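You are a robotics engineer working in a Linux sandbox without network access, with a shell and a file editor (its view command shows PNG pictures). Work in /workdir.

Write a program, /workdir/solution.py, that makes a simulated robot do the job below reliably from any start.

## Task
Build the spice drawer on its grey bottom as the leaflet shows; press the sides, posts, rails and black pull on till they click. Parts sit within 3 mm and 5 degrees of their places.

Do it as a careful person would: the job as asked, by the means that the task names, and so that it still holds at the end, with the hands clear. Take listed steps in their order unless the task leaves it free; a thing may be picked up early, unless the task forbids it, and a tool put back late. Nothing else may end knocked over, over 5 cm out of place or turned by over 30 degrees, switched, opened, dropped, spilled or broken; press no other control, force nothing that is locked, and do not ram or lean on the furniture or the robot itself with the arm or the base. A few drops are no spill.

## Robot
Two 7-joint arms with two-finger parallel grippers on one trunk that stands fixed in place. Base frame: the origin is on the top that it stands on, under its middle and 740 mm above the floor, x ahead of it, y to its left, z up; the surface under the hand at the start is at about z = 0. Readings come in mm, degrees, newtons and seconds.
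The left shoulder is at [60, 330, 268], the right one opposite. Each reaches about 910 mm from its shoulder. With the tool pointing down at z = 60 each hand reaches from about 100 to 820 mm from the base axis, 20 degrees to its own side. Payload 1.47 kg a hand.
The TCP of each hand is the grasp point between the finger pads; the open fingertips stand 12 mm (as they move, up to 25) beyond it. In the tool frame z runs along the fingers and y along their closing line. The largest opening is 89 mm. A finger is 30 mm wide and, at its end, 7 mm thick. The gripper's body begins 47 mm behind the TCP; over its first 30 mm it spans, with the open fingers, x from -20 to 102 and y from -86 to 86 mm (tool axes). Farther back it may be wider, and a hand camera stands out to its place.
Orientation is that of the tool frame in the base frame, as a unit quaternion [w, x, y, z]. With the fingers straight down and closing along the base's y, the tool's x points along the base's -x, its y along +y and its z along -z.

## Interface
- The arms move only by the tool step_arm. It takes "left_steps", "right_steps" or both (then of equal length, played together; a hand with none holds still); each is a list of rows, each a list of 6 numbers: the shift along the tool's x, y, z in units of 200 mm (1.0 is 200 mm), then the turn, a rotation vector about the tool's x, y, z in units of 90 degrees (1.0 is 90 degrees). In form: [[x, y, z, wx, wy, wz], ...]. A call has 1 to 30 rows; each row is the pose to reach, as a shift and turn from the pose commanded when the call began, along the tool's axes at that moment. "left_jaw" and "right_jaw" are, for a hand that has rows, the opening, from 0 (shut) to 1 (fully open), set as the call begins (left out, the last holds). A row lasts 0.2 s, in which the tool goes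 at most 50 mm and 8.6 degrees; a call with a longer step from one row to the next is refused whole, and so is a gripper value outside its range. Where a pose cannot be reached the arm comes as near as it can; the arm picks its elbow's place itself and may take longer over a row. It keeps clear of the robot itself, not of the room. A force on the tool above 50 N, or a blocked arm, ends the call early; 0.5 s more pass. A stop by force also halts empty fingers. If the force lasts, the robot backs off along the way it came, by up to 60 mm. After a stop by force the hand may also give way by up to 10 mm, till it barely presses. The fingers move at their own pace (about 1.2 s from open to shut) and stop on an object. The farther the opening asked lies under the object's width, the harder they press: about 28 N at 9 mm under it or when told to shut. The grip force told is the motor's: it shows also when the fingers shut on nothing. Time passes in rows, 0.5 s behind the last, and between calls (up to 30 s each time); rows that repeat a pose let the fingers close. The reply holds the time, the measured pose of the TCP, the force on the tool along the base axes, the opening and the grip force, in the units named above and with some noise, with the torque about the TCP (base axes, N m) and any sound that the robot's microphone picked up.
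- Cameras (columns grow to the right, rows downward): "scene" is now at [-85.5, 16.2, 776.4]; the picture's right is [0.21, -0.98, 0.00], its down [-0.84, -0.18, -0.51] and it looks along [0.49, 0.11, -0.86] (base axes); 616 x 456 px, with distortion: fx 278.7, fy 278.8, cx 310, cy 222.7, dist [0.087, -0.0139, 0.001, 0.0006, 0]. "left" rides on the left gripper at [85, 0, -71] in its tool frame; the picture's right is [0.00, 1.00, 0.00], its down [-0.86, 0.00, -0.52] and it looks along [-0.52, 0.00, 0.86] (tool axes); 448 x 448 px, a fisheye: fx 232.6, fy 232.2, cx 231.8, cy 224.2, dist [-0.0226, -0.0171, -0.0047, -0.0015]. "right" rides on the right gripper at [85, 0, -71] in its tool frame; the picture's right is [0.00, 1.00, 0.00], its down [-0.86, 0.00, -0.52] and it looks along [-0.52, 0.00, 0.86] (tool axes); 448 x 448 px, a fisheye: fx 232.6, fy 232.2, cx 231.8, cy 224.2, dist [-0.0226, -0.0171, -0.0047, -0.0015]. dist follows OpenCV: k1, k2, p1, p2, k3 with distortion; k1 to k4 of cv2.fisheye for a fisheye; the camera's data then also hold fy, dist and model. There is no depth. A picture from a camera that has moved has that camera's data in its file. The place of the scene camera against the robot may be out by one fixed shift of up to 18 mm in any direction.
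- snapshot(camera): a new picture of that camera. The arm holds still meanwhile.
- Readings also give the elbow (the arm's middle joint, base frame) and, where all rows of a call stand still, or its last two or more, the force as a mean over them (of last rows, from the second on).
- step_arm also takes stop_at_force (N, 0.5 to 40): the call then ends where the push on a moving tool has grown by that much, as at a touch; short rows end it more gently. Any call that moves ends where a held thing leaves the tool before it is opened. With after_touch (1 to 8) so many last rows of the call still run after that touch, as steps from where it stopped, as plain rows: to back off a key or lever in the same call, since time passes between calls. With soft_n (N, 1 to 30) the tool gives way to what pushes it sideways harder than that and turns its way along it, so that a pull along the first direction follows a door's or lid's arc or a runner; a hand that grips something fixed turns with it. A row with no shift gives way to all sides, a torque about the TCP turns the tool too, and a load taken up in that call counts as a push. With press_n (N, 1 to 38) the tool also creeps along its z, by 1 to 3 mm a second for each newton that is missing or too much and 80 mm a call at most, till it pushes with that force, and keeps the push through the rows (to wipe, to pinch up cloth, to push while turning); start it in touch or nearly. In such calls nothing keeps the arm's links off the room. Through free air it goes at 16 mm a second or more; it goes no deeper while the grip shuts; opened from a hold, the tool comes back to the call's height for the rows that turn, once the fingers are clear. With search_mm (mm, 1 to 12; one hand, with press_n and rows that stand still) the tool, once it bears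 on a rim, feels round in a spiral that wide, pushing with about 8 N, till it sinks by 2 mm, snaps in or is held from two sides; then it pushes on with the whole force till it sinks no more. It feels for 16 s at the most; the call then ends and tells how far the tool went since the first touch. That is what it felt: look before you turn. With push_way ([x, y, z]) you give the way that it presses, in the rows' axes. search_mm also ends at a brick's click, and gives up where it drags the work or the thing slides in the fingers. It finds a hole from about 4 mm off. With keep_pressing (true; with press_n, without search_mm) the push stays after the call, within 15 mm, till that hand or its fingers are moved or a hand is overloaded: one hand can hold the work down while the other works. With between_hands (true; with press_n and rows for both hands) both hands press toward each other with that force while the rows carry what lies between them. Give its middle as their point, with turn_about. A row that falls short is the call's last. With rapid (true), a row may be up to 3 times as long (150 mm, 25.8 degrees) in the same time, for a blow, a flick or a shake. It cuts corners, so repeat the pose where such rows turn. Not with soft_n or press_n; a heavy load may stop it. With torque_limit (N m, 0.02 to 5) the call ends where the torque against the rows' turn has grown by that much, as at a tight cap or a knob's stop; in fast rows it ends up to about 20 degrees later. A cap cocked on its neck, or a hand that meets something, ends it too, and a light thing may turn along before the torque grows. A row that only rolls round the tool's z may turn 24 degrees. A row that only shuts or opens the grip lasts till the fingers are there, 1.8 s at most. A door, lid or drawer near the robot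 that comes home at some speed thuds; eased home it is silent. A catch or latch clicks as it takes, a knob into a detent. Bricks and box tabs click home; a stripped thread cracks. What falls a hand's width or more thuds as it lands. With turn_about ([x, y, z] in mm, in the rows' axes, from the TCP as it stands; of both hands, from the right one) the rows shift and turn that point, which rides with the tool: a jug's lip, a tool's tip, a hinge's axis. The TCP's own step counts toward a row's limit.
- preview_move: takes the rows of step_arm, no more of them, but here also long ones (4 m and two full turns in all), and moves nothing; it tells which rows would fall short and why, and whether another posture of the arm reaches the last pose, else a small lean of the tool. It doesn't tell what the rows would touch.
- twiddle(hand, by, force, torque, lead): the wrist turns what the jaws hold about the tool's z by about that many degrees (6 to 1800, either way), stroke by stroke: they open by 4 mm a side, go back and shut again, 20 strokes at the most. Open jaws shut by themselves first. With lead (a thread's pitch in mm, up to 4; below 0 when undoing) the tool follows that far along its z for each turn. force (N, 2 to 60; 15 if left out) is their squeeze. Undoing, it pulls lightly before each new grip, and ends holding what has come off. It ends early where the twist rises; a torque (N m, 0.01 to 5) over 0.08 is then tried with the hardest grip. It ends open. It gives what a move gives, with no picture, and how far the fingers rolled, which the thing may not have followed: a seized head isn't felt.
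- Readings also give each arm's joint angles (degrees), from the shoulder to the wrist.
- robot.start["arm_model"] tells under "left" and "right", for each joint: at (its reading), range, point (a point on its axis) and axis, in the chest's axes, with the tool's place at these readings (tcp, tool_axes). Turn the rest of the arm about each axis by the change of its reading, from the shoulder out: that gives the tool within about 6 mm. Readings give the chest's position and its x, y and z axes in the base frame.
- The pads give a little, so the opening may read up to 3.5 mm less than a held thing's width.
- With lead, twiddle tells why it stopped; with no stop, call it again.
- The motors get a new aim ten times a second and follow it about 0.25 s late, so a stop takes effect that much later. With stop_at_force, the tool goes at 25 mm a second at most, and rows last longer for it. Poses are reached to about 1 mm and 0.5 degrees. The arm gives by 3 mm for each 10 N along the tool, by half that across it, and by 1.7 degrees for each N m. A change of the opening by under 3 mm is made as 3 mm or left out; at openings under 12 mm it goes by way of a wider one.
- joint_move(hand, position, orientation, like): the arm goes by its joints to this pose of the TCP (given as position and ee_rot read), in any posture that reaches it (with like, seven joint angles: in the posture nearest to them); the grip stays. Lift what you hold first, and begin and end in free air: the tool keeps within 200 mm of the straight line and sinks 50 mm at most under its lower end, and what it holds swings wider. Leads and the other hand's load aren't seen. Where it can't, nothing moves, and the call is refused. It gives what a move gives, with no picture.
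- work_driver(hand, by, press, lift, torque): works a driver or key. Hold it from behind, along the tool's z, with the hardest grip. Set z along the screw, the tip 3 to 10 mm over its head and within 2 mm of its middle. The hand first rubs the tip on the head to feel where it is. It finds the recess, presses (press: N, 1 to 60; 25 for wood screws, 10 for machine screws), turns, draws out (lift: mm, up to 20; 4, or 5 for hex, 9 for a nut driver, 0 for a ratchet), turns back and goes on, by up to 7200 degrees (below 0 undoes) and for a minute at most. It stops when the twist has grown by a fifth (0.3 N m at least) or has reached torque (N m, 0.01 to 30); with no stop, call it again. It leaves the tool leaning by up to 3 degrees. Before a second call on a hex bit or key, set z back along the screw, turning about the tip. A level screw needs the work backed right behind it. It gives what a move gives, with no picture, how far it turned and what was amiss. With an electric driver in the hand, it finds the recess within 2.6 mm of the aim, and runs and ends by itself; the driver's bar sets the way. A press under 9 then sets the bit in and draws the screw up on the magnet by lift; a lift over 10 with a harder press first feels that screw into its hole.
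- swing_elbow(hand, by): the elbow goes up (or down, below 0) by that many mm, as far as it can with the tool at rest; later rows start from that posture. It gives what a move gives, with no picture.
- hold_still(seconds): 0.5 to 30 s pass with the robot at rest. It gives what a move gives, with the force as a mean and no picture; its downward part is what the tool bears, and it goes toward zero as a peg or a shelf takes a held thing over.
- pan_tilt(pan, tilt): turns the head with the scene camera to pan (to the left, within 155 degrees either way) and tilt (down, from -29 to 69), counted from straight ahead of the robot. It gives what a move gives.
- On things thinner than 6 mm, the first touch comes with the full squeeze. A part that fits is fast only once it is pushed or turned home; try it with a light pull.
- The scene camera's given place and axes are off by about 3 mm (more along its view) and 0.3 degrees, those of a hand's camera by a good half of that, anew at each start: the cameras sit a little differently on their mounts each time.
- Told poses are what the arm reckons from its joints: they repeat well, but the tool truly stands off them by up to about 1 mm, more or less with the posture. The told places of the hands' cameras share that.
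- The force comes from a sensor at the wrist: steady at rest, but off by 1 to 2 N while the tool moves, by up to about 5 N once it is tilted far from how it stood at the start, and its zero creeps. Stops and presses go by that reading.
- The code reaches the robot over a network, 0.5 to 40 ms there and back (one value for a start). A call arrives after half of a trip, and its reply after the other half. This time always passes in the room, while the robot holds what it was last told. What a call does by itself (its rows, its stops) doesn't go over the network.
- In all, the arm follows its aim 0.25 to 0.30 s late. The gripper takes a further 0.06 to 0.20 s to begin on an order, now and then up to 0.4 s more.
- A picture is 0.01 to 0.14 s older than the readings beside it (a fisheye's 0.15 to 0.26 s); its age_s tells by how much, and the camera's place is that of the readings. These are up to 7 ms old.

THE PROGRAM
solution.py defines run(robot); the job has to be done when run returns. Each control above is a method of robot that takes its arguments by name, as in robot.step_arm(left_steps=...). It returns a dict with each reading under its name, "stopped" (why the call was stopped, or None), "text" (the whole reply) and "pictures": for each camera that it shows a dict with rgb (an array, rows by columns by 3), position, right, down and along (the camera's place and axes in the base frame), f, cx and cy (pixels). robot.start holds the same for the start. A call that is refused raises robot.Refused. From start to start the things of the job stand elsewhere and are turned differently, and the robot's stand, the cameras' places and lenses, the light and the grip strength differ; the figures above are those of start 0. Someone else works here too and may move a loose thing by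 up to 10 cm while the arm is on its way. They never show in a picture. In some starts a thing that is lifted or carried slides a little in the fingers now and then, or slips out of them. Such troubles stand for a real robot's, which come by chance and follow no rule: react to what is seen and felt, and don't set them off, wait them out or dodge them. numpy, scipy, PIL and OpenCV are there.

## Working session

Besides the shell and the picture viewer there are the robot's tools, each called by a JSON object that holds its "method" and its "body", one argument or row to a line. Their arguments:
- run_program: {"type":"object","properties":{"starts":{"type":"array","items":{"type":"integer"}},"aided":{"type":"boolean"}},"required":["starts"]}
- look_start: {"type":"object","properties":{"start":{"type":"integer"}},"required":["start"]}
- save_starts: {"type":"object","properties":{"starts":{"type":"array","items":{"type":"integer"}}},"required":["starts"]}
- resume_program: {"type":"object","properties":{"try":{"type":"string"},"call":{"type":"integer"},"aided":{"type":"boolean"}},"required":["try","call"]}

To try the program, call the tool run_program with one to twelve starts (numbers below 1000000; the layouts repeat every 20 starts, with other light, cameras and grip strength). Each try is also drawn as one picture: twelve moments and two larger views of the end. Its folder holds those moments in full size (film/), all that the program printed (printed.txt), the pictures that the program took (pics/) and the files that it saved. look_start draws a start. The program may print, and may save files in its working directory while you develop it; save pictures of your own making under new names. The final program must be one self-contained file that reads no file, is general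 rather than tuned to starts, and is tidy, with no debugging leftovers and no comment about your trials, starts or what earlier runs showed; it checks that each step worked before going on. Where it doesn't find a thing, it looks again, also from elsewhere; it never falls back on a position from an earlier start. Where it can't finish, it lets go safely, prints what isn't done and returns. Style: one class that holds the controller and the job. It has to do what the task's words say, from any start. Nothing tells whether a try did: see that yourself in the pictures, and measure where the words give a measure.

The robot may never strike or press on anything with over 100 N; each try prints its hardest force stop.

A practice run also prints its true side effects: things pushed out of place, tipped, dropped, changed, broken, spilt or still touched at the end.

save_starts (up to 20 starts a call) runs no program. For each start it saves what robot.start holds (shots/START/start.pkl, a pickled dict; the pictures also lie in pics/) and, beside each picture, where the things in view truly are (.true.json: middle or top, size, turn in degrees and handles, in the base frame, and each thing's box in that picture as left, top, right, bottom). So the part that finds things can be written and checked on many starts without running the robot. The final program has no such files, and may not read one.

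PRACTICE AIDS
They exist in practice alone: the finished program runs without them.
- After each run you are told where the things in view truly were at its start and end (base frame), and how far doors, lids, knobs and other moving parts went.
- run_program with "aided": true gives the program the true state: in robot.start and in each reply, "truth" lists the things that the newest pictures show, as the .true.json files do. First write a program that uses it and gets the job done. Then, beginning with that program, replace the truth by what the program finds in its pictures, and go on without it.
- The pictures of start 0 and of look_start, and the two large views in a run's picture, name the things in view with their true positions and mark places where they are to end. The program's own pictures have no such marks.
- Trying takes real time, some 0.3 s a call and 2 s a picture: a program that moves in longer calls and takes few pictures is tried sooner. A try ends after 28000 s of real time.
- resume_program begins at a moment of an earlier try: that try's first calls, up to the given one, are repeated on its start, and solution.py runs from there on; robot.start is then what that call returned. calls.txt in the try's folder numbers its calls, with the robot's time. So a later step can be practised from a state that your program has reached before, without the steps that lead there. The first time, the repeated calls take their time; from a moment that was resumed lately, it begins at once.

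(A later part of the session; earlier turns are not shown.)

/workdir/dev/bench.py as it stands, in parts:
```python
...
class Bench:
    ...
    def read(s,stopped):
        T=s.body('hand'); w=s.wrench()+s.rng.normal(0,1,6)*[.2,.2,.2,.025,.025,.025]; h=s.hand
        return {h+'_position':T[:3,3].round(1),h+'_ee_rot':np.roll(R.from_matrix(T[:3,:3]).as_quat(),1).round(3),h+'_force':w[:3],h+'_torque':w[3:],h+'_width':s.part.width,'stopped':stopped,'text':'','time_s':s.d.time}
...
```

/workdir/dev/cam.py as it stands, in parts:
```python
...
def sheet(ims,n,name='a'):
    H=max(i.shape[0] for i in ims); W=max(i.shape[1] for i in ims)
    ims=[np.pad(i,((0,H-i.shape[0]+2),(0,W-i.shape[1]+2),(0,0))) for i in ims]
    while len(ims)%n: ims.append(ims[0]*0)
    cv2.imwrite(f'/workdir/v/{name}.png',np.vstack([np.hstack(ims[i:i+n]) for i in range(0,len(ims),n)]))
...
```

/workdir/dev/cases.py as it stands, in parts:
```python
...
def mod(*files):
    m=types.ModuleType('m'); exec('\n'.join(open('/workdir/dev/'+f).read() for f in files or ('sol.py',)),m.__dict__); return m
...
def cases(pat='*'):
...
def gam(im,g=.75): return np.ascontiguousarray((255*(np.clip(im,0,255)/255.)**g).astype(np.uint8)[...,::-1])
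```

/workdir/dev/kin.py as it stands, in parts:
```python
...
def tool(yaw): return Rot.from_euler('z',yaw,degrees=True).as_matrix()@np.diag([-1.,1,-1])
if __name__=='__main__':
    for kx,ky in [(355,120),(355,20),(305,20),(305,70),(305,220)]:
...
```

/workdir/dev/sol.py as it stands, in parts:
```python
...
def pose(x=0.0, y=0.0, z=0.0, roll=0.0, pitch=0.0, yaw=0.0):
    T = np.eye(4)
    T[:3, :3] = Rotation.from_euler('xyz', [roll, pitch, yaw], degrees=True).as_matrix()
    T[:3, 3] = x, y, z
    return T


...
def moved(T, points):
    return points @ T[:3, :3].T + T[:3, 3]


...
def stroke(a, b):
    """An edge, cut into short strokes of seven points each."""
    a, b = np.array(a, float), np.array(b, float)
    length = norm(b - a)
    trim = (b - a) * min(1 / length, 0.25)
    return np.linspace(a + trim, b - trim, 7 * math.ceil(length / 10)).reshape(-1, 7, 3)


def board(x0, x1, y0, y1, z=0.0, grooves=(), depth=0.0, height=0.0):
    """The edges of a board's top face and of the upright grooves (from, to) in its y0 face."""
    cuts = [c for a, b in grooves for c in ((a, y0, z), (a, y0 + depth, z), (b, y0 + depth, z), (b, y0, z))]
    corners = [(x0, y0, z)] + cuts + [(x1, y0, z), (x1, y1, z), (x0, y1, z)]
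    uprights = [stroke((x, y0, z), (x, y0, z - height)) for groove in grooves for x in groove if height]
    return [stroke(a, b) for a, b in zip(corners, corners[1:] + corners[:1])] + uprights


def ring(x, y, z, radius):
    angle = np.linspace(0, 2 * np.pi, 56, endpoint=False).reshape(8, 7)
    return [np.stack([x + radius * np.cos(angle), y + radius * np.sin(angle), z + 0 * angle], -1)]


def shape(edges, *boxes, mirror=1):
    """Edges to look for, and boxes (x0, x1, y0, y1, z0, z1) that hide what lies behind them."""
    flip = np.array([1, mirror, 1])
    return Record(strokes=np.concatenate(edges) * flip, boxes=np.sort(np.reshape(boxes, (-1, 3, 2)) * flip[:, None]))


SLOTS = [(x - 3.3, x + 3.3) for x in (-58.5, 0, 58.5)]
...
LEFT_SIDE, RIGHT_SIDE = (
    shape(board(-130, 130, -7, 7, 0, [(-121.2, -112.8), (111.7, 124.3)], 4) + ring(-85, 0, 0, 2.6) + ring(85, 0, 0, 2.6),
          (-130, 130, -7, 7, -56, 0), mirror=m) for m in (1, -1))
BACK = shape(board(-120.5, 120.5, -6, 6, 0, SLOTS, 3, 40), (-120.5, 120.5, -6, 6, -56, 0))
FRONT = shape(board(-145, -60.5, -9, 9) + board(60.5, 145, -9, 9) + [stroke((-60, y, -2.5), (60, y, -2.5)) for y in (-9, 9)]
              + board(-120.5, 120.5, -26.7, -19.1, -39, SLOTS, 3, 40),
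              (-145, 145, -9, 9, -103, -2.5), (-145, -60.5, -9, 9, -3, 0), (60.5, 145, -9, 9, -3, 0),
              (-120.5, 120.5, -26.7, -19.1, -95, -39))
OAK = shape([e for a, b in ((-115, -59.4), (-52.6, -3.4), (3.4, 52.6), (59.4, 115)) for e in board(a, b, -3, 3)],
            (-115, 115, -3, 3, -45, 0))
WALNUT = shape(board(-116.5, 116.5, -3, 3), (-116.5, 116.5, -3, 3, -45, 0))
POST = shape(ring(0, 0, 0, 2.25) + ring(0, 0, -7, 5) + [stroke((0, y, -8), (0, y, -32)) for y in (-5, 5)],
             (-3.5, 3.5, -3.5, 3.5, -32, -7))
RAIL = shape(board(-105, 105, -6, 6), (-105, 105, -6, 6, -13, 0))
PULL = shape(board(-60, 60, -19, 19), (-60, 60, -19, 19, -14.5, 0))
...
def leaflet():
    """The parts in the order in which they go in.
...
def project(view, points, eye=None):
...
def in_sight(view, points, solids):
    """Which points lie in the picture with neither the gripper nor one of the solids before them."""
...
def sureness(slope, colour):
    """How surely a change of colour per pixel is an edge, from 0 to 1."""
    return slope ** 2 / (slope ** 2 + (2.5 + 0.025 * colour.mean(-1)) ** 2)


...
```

View /workdir/v/a.png

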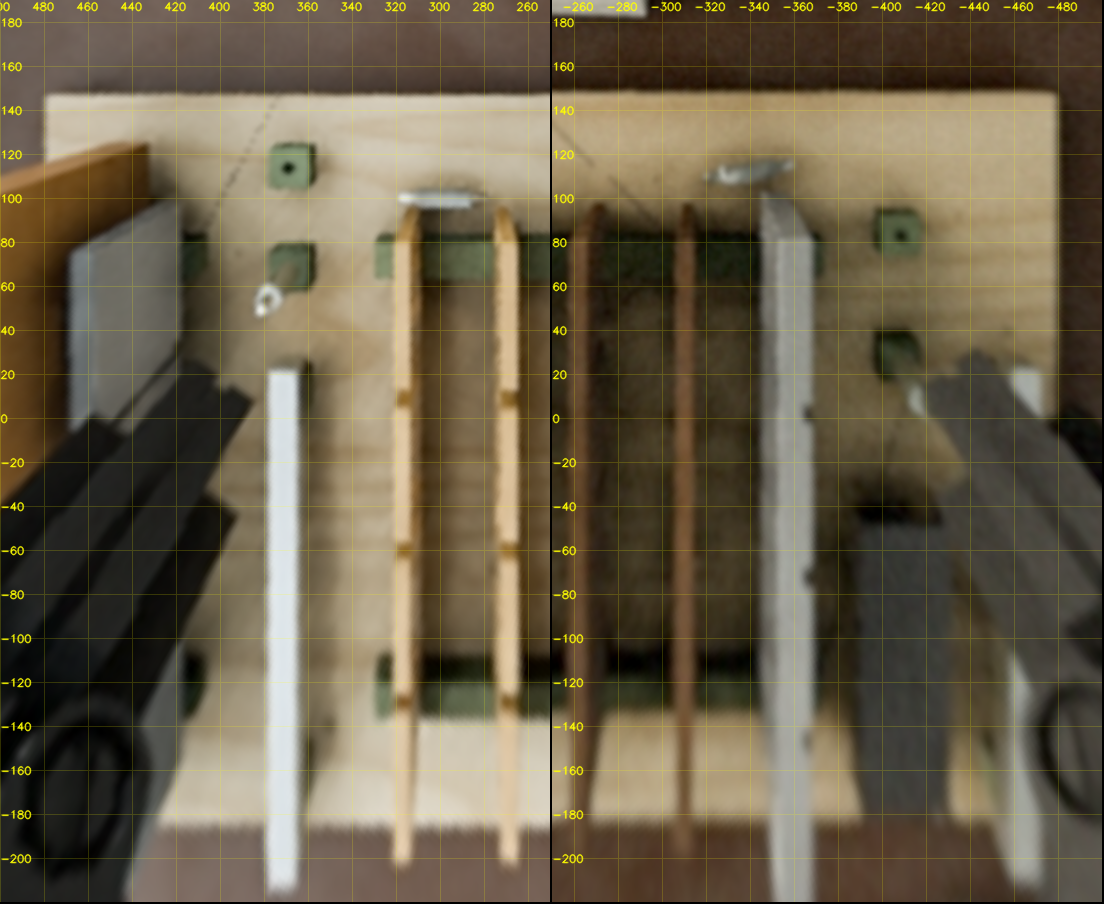

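```bash
cd /workdir/dev; cat > search.py <<'E'
def block(x0, x1, y0, y1, z0, z1):
    """The twelve edges of a box."""
    return board(x0, x1, y0, y1, z0) + board(x0, x1, y0, y1, z1) + [stroke((x, y, z0), (x, y, z1)) for x in (x0, x1) for y in (y0, y1)]


def uprights(spans, ys, z0, z1):
    return [stroke((x, y, z0), (x, y, z1)) for span in spans for x in span for y in ys]


def rod(x, z0, z1, radius):
    return [(stroke((x, 0, z0), (x, 0, z1)), r) for r in (-radius, radius)]


def solid(form, marks, rods=(), mirror=1, box=None):
    box = form.boxes[0] if box is None else np.array(box)
    edges = [(e, 0) for e in ([] if form is POST else block(*box.ravel())) + marks] + list(rods)
    strokes = np.concatenate([e for e, _ in edges]) * [1, mirror, 1]
    way = strokes[:, -1] - strokes[:, 0]
    form.points, form.ways = strokes[:, 3], way / norm(way, axis=1, keepdims=True)
    form.radii = np.concatenate([[r] * len(e) for e, r in edges])
    form.core = pose(*box.mean(1), pitch=90 * (form is POST))
    form.half = np.abs(np.ptp(box, axis=1) / 2 @ form.core[:3, :3])


for f, m in ((LEFT_SIDE, 1), (RIGHT_SIDE, -1)):
    solid(f, ring(-85, 0, 0, 2.6) + ring(85, 0, 0, 2.6) + uprights([(-121.2, -112.8), (111.7, 124.3)], [-7], -56, 0),
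          rod(-90, -57, -65, 2.7) + rod(60, -57, -65, 2.7), m)
solid(BACK, uprights(SLOTS, [-6], -56, 0))
solid(FRONT, block(-120.5, 120.5, -26.7, -19.1, -95, -39) + uprights(SLOTS, [-26.7], -95, -39), box=[(-145, 145), (-9, 9), (-103, 0)])
solid(OAK, uprights([(x - 3.4, x + 3.4) for x in (-56, 0, 56)], (-3, 3), -22.5, 0))
solid(WALNUT, uprights(SLOTS, (-3, 3), -45, -22.5))
solid(RAIL, ring(-85, 0, -13, 2.6) + ring(85, 0, -13, 2.6))
solid(PULL, [stroke((-60, y, -14.5), (60, y, -14.5)) for y in (-4.7, -2.2)])
solid(POST, [], [r for a in (-8, -14, -20, -26) for r in rod(0, a, a - 6, 4.7)] + rod(0, 0, -7, 2.2) + rod(0, -33, -40, 2.2), box=[(-5, 5), (-5, 5), (-40, 0)])

KIT = np.reshape([(-999, 999, -999, 999, -99, -31), (-183, 147, -479, 479, -31, -16), (-130, 130, -131, 131, -16, 0), (-141, -38, -405, -388, -16, -4)]
                 + [(-131, 96, y - 10, y + 10, -16, -4) for y in (-190, 190)]
                 + [(x - 8, x + 8, y0, y1, -16, -4) for x in (-112, 76) for y0, y1 in ((213, 327), (-372, -213), (404, 457))]
                 + [(x - 8.5, x + 8.5, y - 8.5, y + 8.5, -16, -4) for x, y in ((32, -405), (87, -405), (72, 365), (117, 365))]
                 + [(x - 9, x + 9, y - 6, y + 6, -16, -4) for x in (-153, 17) for y in (363, -452)], (-1, 3, 2))
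OPT = Record(erase=1, base=0.3, n=40000, lo=14, floor=0.15)


def cast(starts, ways, solids, margin=0.0):
    """How far along its way each ray first meets one of the solids."""
    reach = np.inf
    for T, boxes in solids:
        start, way = moved(inv(T), starts), ways @ T[:3, :3] + 1e-9
        for box in boxes:
            a, b = (box[:, 0] + margin - start) / way, (box[:, 1] - margin - start) / way
            enter, leave = np.minimum(a, b).max(-1), np.maximum(a, b).min(-1)
            reach = np.where((enter < leave) & (leave > 0), np.minimum(reach, enter), reach)
    return reach


def poses(shifts, spins):
    T = np.tile(np.eye(4), (len(shifts), 1, 1))
    T[:, :3, :3], T[:, :3, 3] = Rotation.from_euler('xyz', spins, degrees=True).as_matrix(), shifts
    return T


def spread(T, points):
    return points @ np.swapaxes(T[..., :3, :3], -1, -2) + T[..., None, :3, 3]


class Relief:
    def __init__(self, solids):
        x, y = np.mgrid[0:700:2, -700:900:2]
        self.map = np.float32(200 - cast(np.stack([x, y, 0 * x + 200], -1), np.array([0, 0, -1]), solids))

    def over(self, points, margin=0):
        size = 1 + 2 * abs(margin)
        heights = cv2.morphologyEx(self.map, cv2.MORPH_DILATE if margin > 0 else cv2.MORPH_ERODE, np.ones((size, size)))
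        i, j = np.rint(points[..., 0] / 2).astype(int), np.rint(points[..., 1] / 2 + 350).astype(int)
        return points[..., 2] - heights[i.clip(0, 349), j.clip(0, 799)]


def prepare(view, solids):
    size = view.image.shape[0]
    flat = (np.mgrid[:size, :size].T - view.centre) / view.focal
    bent, angles = norm(flat, axis=-1) + 1e-9, np.linspace(0, 1.3, 99)
    angle = np.interp(bent, angles * np.polyval(view.lens, angles ** 2), angles)
    rays = np.dstack([flat * (np.sin(angle) / bent)[..., None], np.cos(angle)]) @ view.eye[:3, :3].T
    depth = np.float32(np.minimum(cast(view.eye[:3, 3], rays, solids), 999))
    known = cv2.dilate(np.uint8(np.abs(cv2.Laplacian(depth, -1)) > 0.002 * depth), np.ones((2, 2))) > 0
    free = in_sight(view, view.eye[:3, 3] + 200 * rays, [])
    dx, dy = (cv2.Sobel(view.image, -1, a, 1 - a) for a in (1, 0))
    thin = (cv2.Canny(np.int16(dx), np.int16(dy), OPT.lo, OPT.lo, L2gradient=True) > 0) & free
    if OPT.erase: thin &= ~known
    turn = np.arctan2(2 * (dx * dy).sum(-1), (dx * dx - dy * dy).sum(-1))
    weight = thin * sureness(np.hypot(norm(dx, axis=-1), norm(dy, axis=-1)) / 8, view.image)
    view.edges = [np.float32(weight * np.exp(-5 * (1 + np.cos(turn - k * np.pi / 6)))) for k in range(12)]
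    view.depth, view.known = depth * free, known


def evidence(form, T, views, every, detail=False):
    points, ways, radii = form.points[::every], form.ways[::every], form.radii[::every]
    P, W = spread(T, points), ways @ np.swapaxes(T[:, :3, :3], 1, 2)
    total = count = 0
    for view in views:
        eye = view.eye[:3, 3]
        aside = np.cross(W, P - eye)
        Q = P + aside * (radii / norm(aside, axis=-1))[..., None]
        uv = project(view, Q)
        way = project(view, Q + W) - uv
        u, v = np.moveaxis(np.rint(uv).astype(int).clip(0, len(view.depth) - 1), -1, 0)
        k = np.rint(np.arctan2(way[..., 1], way[..., 0]) * 12 / np.pi).astype(int) % 12
        seen = norm(Q - eye, axis=-1) < view.depth[v, u] + 4
        seen &= (radii != 0) | (cast(points, (eye - P) @ T[:, :3, :3], [(np.eye(4), form.boxes)], 0.5) > 1)
        total = total + view.map[k, v, u] * seen
        count = count + seen
    return (total, count) if detail else total.sum(1)


def blur(view, width):
    lines = np.minimum([cv2.GaussianBlur(e, (0, 0), width) * 2.5 * width for e in view.edges], 1)
    view.map = lines - OPT.base * (1 - OPT.erase * np.minimum(1, cv2.GaussianBlur(np.float32(view.known), (0, 0), width)))


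def hull(form):
    x, y, z = np.meshgrid(np.linspace(-1, 1, 1 + int(form.half[0] / 6) * 2), [-1, 1], [-1, 1])
    return moved(form.core, np.stack([x, y, z], -1).reshape(-1, 3) * form.half * [1, 0.8, 0.9])


def anneal(form, T, views, relief, rng, stages):
    scale = np.r_[2.5, 1, 1, 57 / form.half[1:].max(), 57 / form.half[0], 57 / form.half[0]]
    points = hull(form)
    for width, keep, rounds in stages:
        for view in views:
            blur(view, width)
        every = max(1, min(int(width * 1.4) | 1, len(form.points) // 20 | 1))

        def merit(T):
            score = np.concatenate([evidence(form, part, views, every) for part in np.array_split(T, 1 + len(T) // 2000)]) * every
            if relief:
                P = spread(T, points)
                off = np.maximum(-relief.over(P, -1).min(1), relief.over(P, 2).min(1))
                score -= 0.1 * np.abs(score) * np.maximum(0, off - 2 - width).clip(0, 9)
            return score

        score = merit(T)
        best = np.argsort(-score)[:keep]
        T, score = T[best], score[best]
        tries = 1 + 1500 // len(T)
        for _ in range(rounds):
            step = rng.normal(size=(tries * len(T), 6)) * scale * width * rng.uniform(0, 1.6, (tries * len(T), 1))
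            step *= rng.random(step.shape) < 0.6
            new = np.tile(T, (tries, 1, 1)) @ form.core @ poses(step[:, :3], step[:, 3:]) @ inv(form.core)
            new, scores = np.r_[T, new], np.r_[score, merit(new)]
            best = scores.reshape(-1, len(T)).argmax(0) * len(T) + np.arange(len(T))
            T, score = new[best], scores[best]
    return T[np.argsort(-score)], np.sort(score)[::-1]


def variants(form, T):
    flips = [pose(roll=roll, yaw=yaw) for roll in range(0, 360, 90 if form is RAIL else 180) for yaw in (0, 180)]
    return np.concatenate([T @ form.core @ F @ inv(form.core) for F in flips])


def search(form, centre, views, solids, rng):
    relief = Relief(solids)
    for view in views:
        prepare(view, solids)
    n = OPT.n
    wild = rng.random((n, 3)) < (0.4, 0.3, 0.5)
    spins = np.where(wild, rng.uniform(-1, 1, (n, 3)) * (180, 85 if form is POST else 20, 180),
                     rng.integers(0, 4, (n, 3)) * (90, 0, 180) + rng.normal(size=(n, 3)) * (0, 0, 15))
    T = poses(centre + rng.normal(size=(n, 3)) * (60, 70, 0), spins) @ inv(form.core)
    T[:, 2, 3] -= np.concatenate([relief.over(spread(part, hull(form)), -1).min(1) for part in np.array_split(T, 20)])
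    T, score = anneal(form, T, views, relief, rng, ((6, 2000, 6), (4, 700, 6), (2.5, 150, 8), (1.5, 30, 8)))
    T, score = anneal(form, variants(form, T[:4]), views, relief, rng, ((1.5, 32, 8), (1, 8, 12)))
    total, count = evidence(form, T[:1], views, 1, True)
    return Record(pose=T[0], score=score[0], share=total.sum() / count.sum() + OPT.base, count=count.sum(), all=T, scores=score)
E
cat > s1.py <<'E'
from cases import *
import time
m=mod('sol.py','search.py'); parts={p.name:p for p in m.leaflet()}
for a in sys.argv[2:]:
    if '=' in a: k,v=a.split('='); setattr(m.OPT,k,eval(v))
ims=[]; ok=n=0
def solids(c): return [(c.drawer,m.KIT)]+[(T,parts[k].shape.boxes) for k,T in c.places.items() if k!=c.name and T[2,3]>-100]
def draw(c,v,form,T,half=150):
    im=cv2.resize(gam(v.image),None,fx=2,fy=2,interpolation=cv2.INTER_CUBIC)
    P=m.moved(T,form.points); ok=m.in_sight(v,P,[(T,form.boxes)])|(form.radii!=0)
    for u in m.project(v,P)[ok]: cv2.circle(im,tuple(np.rint(u*2+.5).astype(int)),1,(0,0,255),-1)
    u,w=(m.project(v,np.array(c.true['centre'],float) if c.true else (T@form.core)[:3,3])*2).astype(int)
    im=cv2.resize(np.pad(im,((half*2,)*2,(half*2,)*2,(0,0)))[w:w+4*half,u:u+4*half],(380,380),interpolation=cv2.INTER_AREA); cv2.putText(im,c.id,(3,16),0,.55,(0,255,255),1); return im
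if __name__=='__main__':
  for c in cases(sys.argv[1]):
    if getattr(m.OPT,'only','') not in c.name+c.id: continue
    form=parts[c.name].shape; t=time.time()
    f=m.search(form,c.centre[:3,3],c.views,solids(c),np.random.default_rng(getattr(m.OPT,'seed',0)))
    C=f.pose@form.core; err=C[:3,3]-c.true['centre'] if c.true else np.zeros(3)+np.nan
    good=np.linalg.norm(err)<(12 if form is m.FRONT or 'side' in c.name else 5); ok+=good; n+=1
    print(c.id,'%-16s'%c.name,'ok ' if good else 'BAD',err,'tilt %3.0f/%s'%(np.degrees(np.arccos(f.pose[2,2])),c.true and c.true['tilt']),'score %.0f share %.2f n %d'%(f.score,f.share,f.count),'%.0fs'%(time.time()-t),flush=True)
    if not good or getattr(m.OPT,'all',0): ims.append(draw(c,c.views[1],form,f.pose,60 if form is m.POST else 140))
  print(ok,'of',n)
  if ims: cam.sheet(ims[:20],5,getattr(m.OPT,'out','a'))
E
export OMP_NUM_THREADS=1; timeout 550 python s1.py '032_start10[04]'
```

```text
032_100_0 left side        ok  [ 0.3 -5.3 -0.3] tilt  88/86 score 147 share 0.66 n 413 24s
032_100_1 oak divider 3    ok  [-0.9 -0.2 -0.8] tilt  62/62 score 143 share 0.68 n 378 21s
032_100_2 walnut divider 2 ok  [ 0.2 -0.6 -0.4] tilt  93/90 score 118 share 0.61 n 375 22s
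032_100_3 back             BAD [ 0.3 -1.9 -5.4] tilt  67/54 score 101 share 0.60 n 335 21s
032_100_4 right rail       ok  [-1.3 -2.1  0.3] tilt  72/8 score 108 share 0.60 n 365 18s
032_100_5 pull             BAD [nan nan nan] tilt 105/None score 70 share 0.54 n 297 16s
032_104_0 oak divider 2    ok  [ 0.1 -0.6 -0.1] tilt  88/90 score 148 share 0.68 n 386 21s
032_104_1 front            ok  [-0.4 -0.1 -9.3] tilt  90/90 score 332 share 0.68 n 869 57s
032_104_2 walnut divider 2 ok  [ 1.   0.5 -0.6] tilt  90/90 score 125 share 0.63 n 383 21s
032_104_3 back             ok  [-0.1 -0.6 -1. ] tilt  65/66 score 169 share 0.64 n 501 21s
032_104_4 right rail       ok  [ 0.1 -0.3 -1.9] tilt  82/5 score 141 share 0.71 n 341 18s
9 of 11
```

```bash
cd /workdir/dev; export OMP_NUM_THREADS=1; (timeout 570 python s1.py '031*' "out='b'" > /tmp/p.txt &) ; timeout 570 python s1.py '032_start1[01][1237]' ; cat /tmp/p.txt
```

```text
032_102_0 left side        ok  [-0.7 -4.8  0.5] tilt  83/87 score 92 share 0.52 n 410 25s
032_102_1 oak divider 3    ok  [ 0.4  0.6 -0.5] tilt  89/90 score 162 share 0.71 n 392 21s
032_102_2 walnut divider 2 ok  [-0.2  0.4 -0.3] tilt  91/90 score 124 share 0.62 n 385 22s
032_102_3 back             ok  [ 0.3  1.1 -0.1] tilt  89/90 score 132 share 0.59 n 449 22s
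032_102_4 right rail       ok  [-1.   1.6  0.2] tilt  76/98 score 109 share 0.62 n 336 19s
032_102_5 pull             BAD [nan nan nan] tilt 100/None score 41 share 0.46 n 258 16s
032_111_0 oak divider 2    ok  [ 1.   0.1 -0.1] tilt  89/90 score 159 share 0.71 n 384 20s
032_111_1 front            ok  [ 0.4 -2.6 -9.9] tilt 109/109 score 345 share 0.70 n 859 54s
032_111_2 back             ok  [ 0.6 -0.2 -0.2] tilt 139/139 score 118 share 0.70 n 297 21s
032_111_3 right rail       ok  [-0.5  0.  -0.4] tilt   4/8 score 114 share 0.67 n 309 18s
032_111_4 pull             BAD [nan nan nan] tilt 104/None score 45 share 0.45 n 295 15s
032_112_0 front            ok  [-2.2  0.   2.8] tilt  79/77 score 51 share 0.44 n 374 54s
032_112_1 right side       ok  [1.2 0.3 4.9] tilt   0/0 score 148 share 0.60 n 500 23s
032_112_2 back             BAD [52.  76.5  7.5] tilt  20/32 score 111 share 0.55 n 436 22s
032_112_3 right rail       ok  [-1.  -0.5 -1.6] tilt  23/22 score 106 share 0.69 n 275 19s
032_113_0 left side        ok  [1.2 0.2 5. ] tilt   1/0 score 101 share 0.51 n 489 24s
032_113_1 oak divider 3    ok  [ 1.3 -0.3 -0.3] tilt  90/90 score 143 share 0.66 n 395 20s
032_113_2 back             ok  [-0.8 -0.2  0.4] tilt 153/27 score 102 share 0.60 n 344 22s
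032_113_3 right rail       ok  [-0.1 -0.4  0.8] tilt  85/5 score 117 share 0.64 n 347 18s
032_117_0 oak divider 2    ok  [-0.6 -0.4 -1.1] tilt  72/69 score 122 share 0.72 n 290 21s
032_117_1 front            ok  [-0.9 -3.1 -9.5] tilt 108/108 score 336 share 0.70 n 841 53s
032_117_2 walnut divider 2 ok  [-1.5  0.2 -0.1] tilt  89/90 score 125 share 0.61 n 403 19s
032_117_3 back             BAD [ 1.2 10.2 25.4] tilt 107/28 score 47 share 0.44 n 349 20s
031_100_0 post 3           BAD [ 121.5 -147.6  -19.3] tilt  84/110 score 13 share 0.67 n 36 12s
031_100_1 post 1           BAD [153.1 167.2 -14.3] tilt  87/90 score 17 share 0.75 n 39 12s
031_102_0 post 3           BAD [14.3 50.1  1.2] tilt  92/90 score 7 share 0.45 n 48 12s
031_102_1 post 1           BAD [157.8 122.4 -85.1] tilt  94/0 score 17 share 0.69 n 44 11s
031_104_0 post 4           BAD [ 78.5 -51.4 -30. ] tilt  96/17 score 16 share 0.63 n 48 12s
031_104_1 post 1           BAD [ -51.5 -120.2  -17.6] tilt  88/90 score 18 share 0.69 n 48 12s
031_111_0 post 4           BAD [  21.2 -217.2   -1.7] tilt  89/90 score 14 share 0.70 n 36 12s
031_111_1 post 2           BAD [ 84.8 107.3 -20.8] tilt  99/58 score 15 share 0.61 n 47 11s
031_112_0 post 4           ok  [ 0.3 -0.6  2.1] tilt  77/90 score 14 share 0.60 n 45 12s
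031_112_1 post 1           BAD [117.6 121.9 -25.8] tilt 107/24 score 21 share 0.73 n 48 12s
031_113_0 post 3           BAD [ 121.9 -171.2  -15. ] tilt  75/70 score 15 share 0.61 n 48 12s
031_113_1 post 2           BAD [125.6 143.  -20.7] tilt  90/68 score 8 share 0.52 n 38 11s
031_117_0 post 4           BAD [  93.3 -108.1  -19.6] tilt  88/61 score 16 share 0.63 n 48 11s
031_117_1 post 1           ok  [-0.6 -0.3  0.2] tilt 101/90 score 13 share 0.60 n 45 11s
031_121_0 post 4           ok  [ 0.1 -0.2  1.9] tilt  98/90 score 14 share 0.59 n 48 11s
031_121_1 post 2           BAD [ 74.4 125.  -12.1] tilt  84/90 score 16 share 0.73 n 36 11s
031_125_0 post 3           BAD [  69.8 -158.     0.4] tilt  98/90 score 13 share 0.68 n 35 12s
031_125_1 post 1           BAD [136.2 121.  -13.8] tilt  22/1 score 12 share 0.56 n 45 12s
031_128_0 post 3           BAD [  46.  -194.5    0.1] tilt  58/59 score 12 share 0.70 n 31 11s
031_128_1 post 1           BAD [151.3 161.4 -13.1] tilt  87/90 score 16 share 0.73 n 36 11s
3 of 20
```

View /workdir/v/a.png

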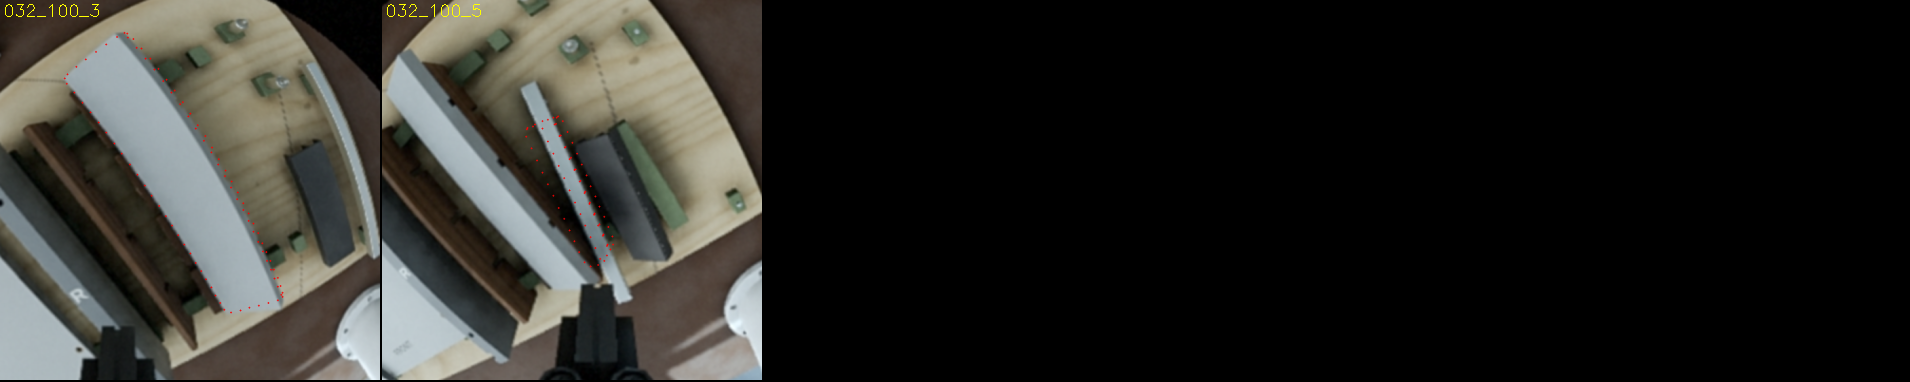

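```bash
cd /workdir/dev; python - <<'E'
s=open('search.py').read()
s=s.replace("""        start, way = moved(inv(T), starts), ways @ T[:3, :3] + 1e-9
        for box in boxes:
            a, b = (box[:, 0] + margin - start) / way, (box[:, 1] - margin - start) / way
            enter, leave = np.minimum(a, b).max(-1), np.maximum(a, b).min(-1)
""","""        start, way = (np.moveaxis(np.float32(v), -1, 0).copy() for v in (moved(inv(T), starts), ways @ T[:3, :3] + 1e-9))
        for box in np.float32(boxes + (margin, -margin)):
            a, b = (np.array([(box[k, end] - start[k]) / way[k] for k in range(3)]) for end in (0, 1))
            enter, leave = np.minimum(a, b).max(0), np.maximum(a, b).min(0)
""")
s=s.replace("""    form.core = pose(""","""    form.weights = np.where(np.abs(form.points[:, 2] + 20) > 21, -OPT.neg, 1) if form is POST else np.ones(len(way))
    form.core = pose(""")
s=s.replace("OPT = Record(erase=1, base=0.3, n=40000, lo=14, floor=0.15)\n","")
s="OPT = Record(erase=1, base=0.3, n=40000, lo=14, neg=1.0, r=4.2, g=0)\n"+s
s=s.replace("""solid(POST, [], [r for a in (-8, -14, -20, -26) for r in rod(0, a, a - 6, 4.7)] + rod(0, 0, -7, 2.2) + rod(0, -33, -40, 2.2), box=[(-5, 5), (-5, 5), (-40, 0)])""",
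"""def post_model(): solid(POST, [], [r for a in (14, 8, -8, -14, -20, -26, -42, -48) for r in rod(0, a, a - 6, OPT.r)] + rod(0, 0, -7, 2.2) + rod(0, -33, -40, 2.2), box=[(-5, 5), (-5, 5), (-40, 0)])
post_model()""")
s=s.replace("total = total + view.map[k, v, u] * seen","w = form.weights[::every]; total = total + np.where(w > 0, view.map[k, v, u], w * np.maximum(view.map[k, v, u], 0)) * seen")
s=s.replace("count = count + seen","count = count + seen * (w > 0)")
s=s.replace("len(form.points) // 20 | 1))","len(form.points) // 24 | 1))")
s=s.replace("    relief = Relief(solids)\n    for view in views:\n        prepare","    relief = Relief(solids)\n    for view in views:\n        prepare")
open('search.py','w').write(s)
s=open('s1.py').read()
s=s.replace("ims=[]; ok=n=0","m.post_model(); ims=[]; ok=n=0; found={}")
s=s.replace("if k!=c.name and T[2,3]>-100]","if k!=c.name and T[2,3]>-100]+[(T,parts[k].shape.boxes) for (r,k),T in found.items() if r==c.id[:7] and k!=c.name]")
s=s.replace("ok+=good; n+=1","ok+=good; n+=1; found[c.id[:7],c.name]=f.pose")
open('s1.py','w').write(s)
E
cat > s2.py <<'E'
"""posts: score at the truth against the best found"""
from s1 import *
for c in cases(sys.argv[1]):
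    if 'post' not in c.name: continue
    form=m.POST; rng=np.random.default_rng(0); t=time.time()
    f=m.search(form,c.centre[:3,3],c.views,solids(c),rng)
    T=m.poses(np.tile(np.array(c.true['centre'],float),(600,1)),np.c_[np.zeros(600),rng.choice([-1,1],600)*(90-c.true['tilt']),rng.uniform(0,360,600)])@m.inv(form.core)
    T,s=m.anneal(form,T,c.views,None,rng,((1.5,5,0),(1,5,3))); tot,cnt=m.evidence(form,T[:1],c.views,1,True)
    e=(f.pose@form.core)[:3,3]-c.true['centre']; good=np.linalg.norm(e)<5; ok+=good
    print(c.id,'ok ' if good else 'BAD',e.round(),'best %.1f n %d | true %.1f n %d'%(f.score,f.count,s[0],cnt.sum()),'%.0fs'%(time.time()-t),flush=True)
    if not good: c.true=None; ims.append(draw(c,c.views[1],form,f.pose,50))
print(ok); cam.sheet(ims[:20],5,getattr(m.OPT,'out','a'))
E
export OMP_NUM_THREADS=1; (timeout 570 python s2.py '031*' "out='b'" neg=2 > /tmp/p.txt &) ; timeout 570 python s2.py '031*' ; sleep 5; tail -1 /tmp/p.txt
```

```text
031_100_0 BAD [  64. -147.   -3.] best 12.0 n 34 | true 7.5 n 37 7s
031_100_1 BAD [153. 160. -13.] best 15.2 n 43 | true 14.2 n 34 6s
031_102_0 BAD [  88. -210.    1.] best 11.6 n 34 | true 7.9 n 36 6s
031_102_1 BAD [157. 123. -84.] best 15.0 n 45 | true 3.1 n 48 6s
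031_104_0 BAD [ 79. -55. -31.] best 14.6 n 48 | true 2.6 n 48 6s
031_104_1 ok  [1. 0. 1.] best 16.3 n 45 | true 16.1 n 45 6s
031_111_0 BAD [-1. -8. -1.] best 9.8 n 48 | true 10.8 n 47 6s
031_111_1 BAD [ 84. 100. -18.] best 14.3 n 48 | true 8.0 n 34 6s
031_112_0 ok  [ 0. -1.  3.] best 13.2 n 45 | true 12.3 n 44 6s
031_112_1 BAD [119. 134. -29.] best 18.1 n 48 | true 4.0 n 36 6s
031_113_0 BAD [  60. -200.    1.] best 10.7 n 34 | true 5.8 n 42 6s
031_113_1 ok  [-0.  0.  0.] best 8.3 n 38 | true 8.2 n 38 6s
031_117_0 BAD [  92. -104.  -18.] best 13.6 n 48 | true 8.5 n 48 6s
031_117_1 ok  [-1. -1.  1.] best 11.7 n 45 | true 10.7 n 45 6s
031_121_0 ok  [-0.  1.  3.] best 14.0 n 48 | true 12.9 n 48 6s
031_121_1 BAD [ 75. 126. -11.] best 12.7 n 36 | true 10.8 n 48 6s
031_125_0 BAD [  71. -156.    4.] best 12.1 n 38 | true 6.8 n 34 6s
031_125_1 BAD [126. 152. -27.] best 10.3 n 36 | true 4.8 n 30 6s
031_128_0 BAD [  46. -195.   -0.] best 12.1 n 30 | true 12.3 n 48 6s
031_128_1 ok  [-0.  0.  1.] best 11.6 n 31 | true 11.4 n 31 6s
6
9
```

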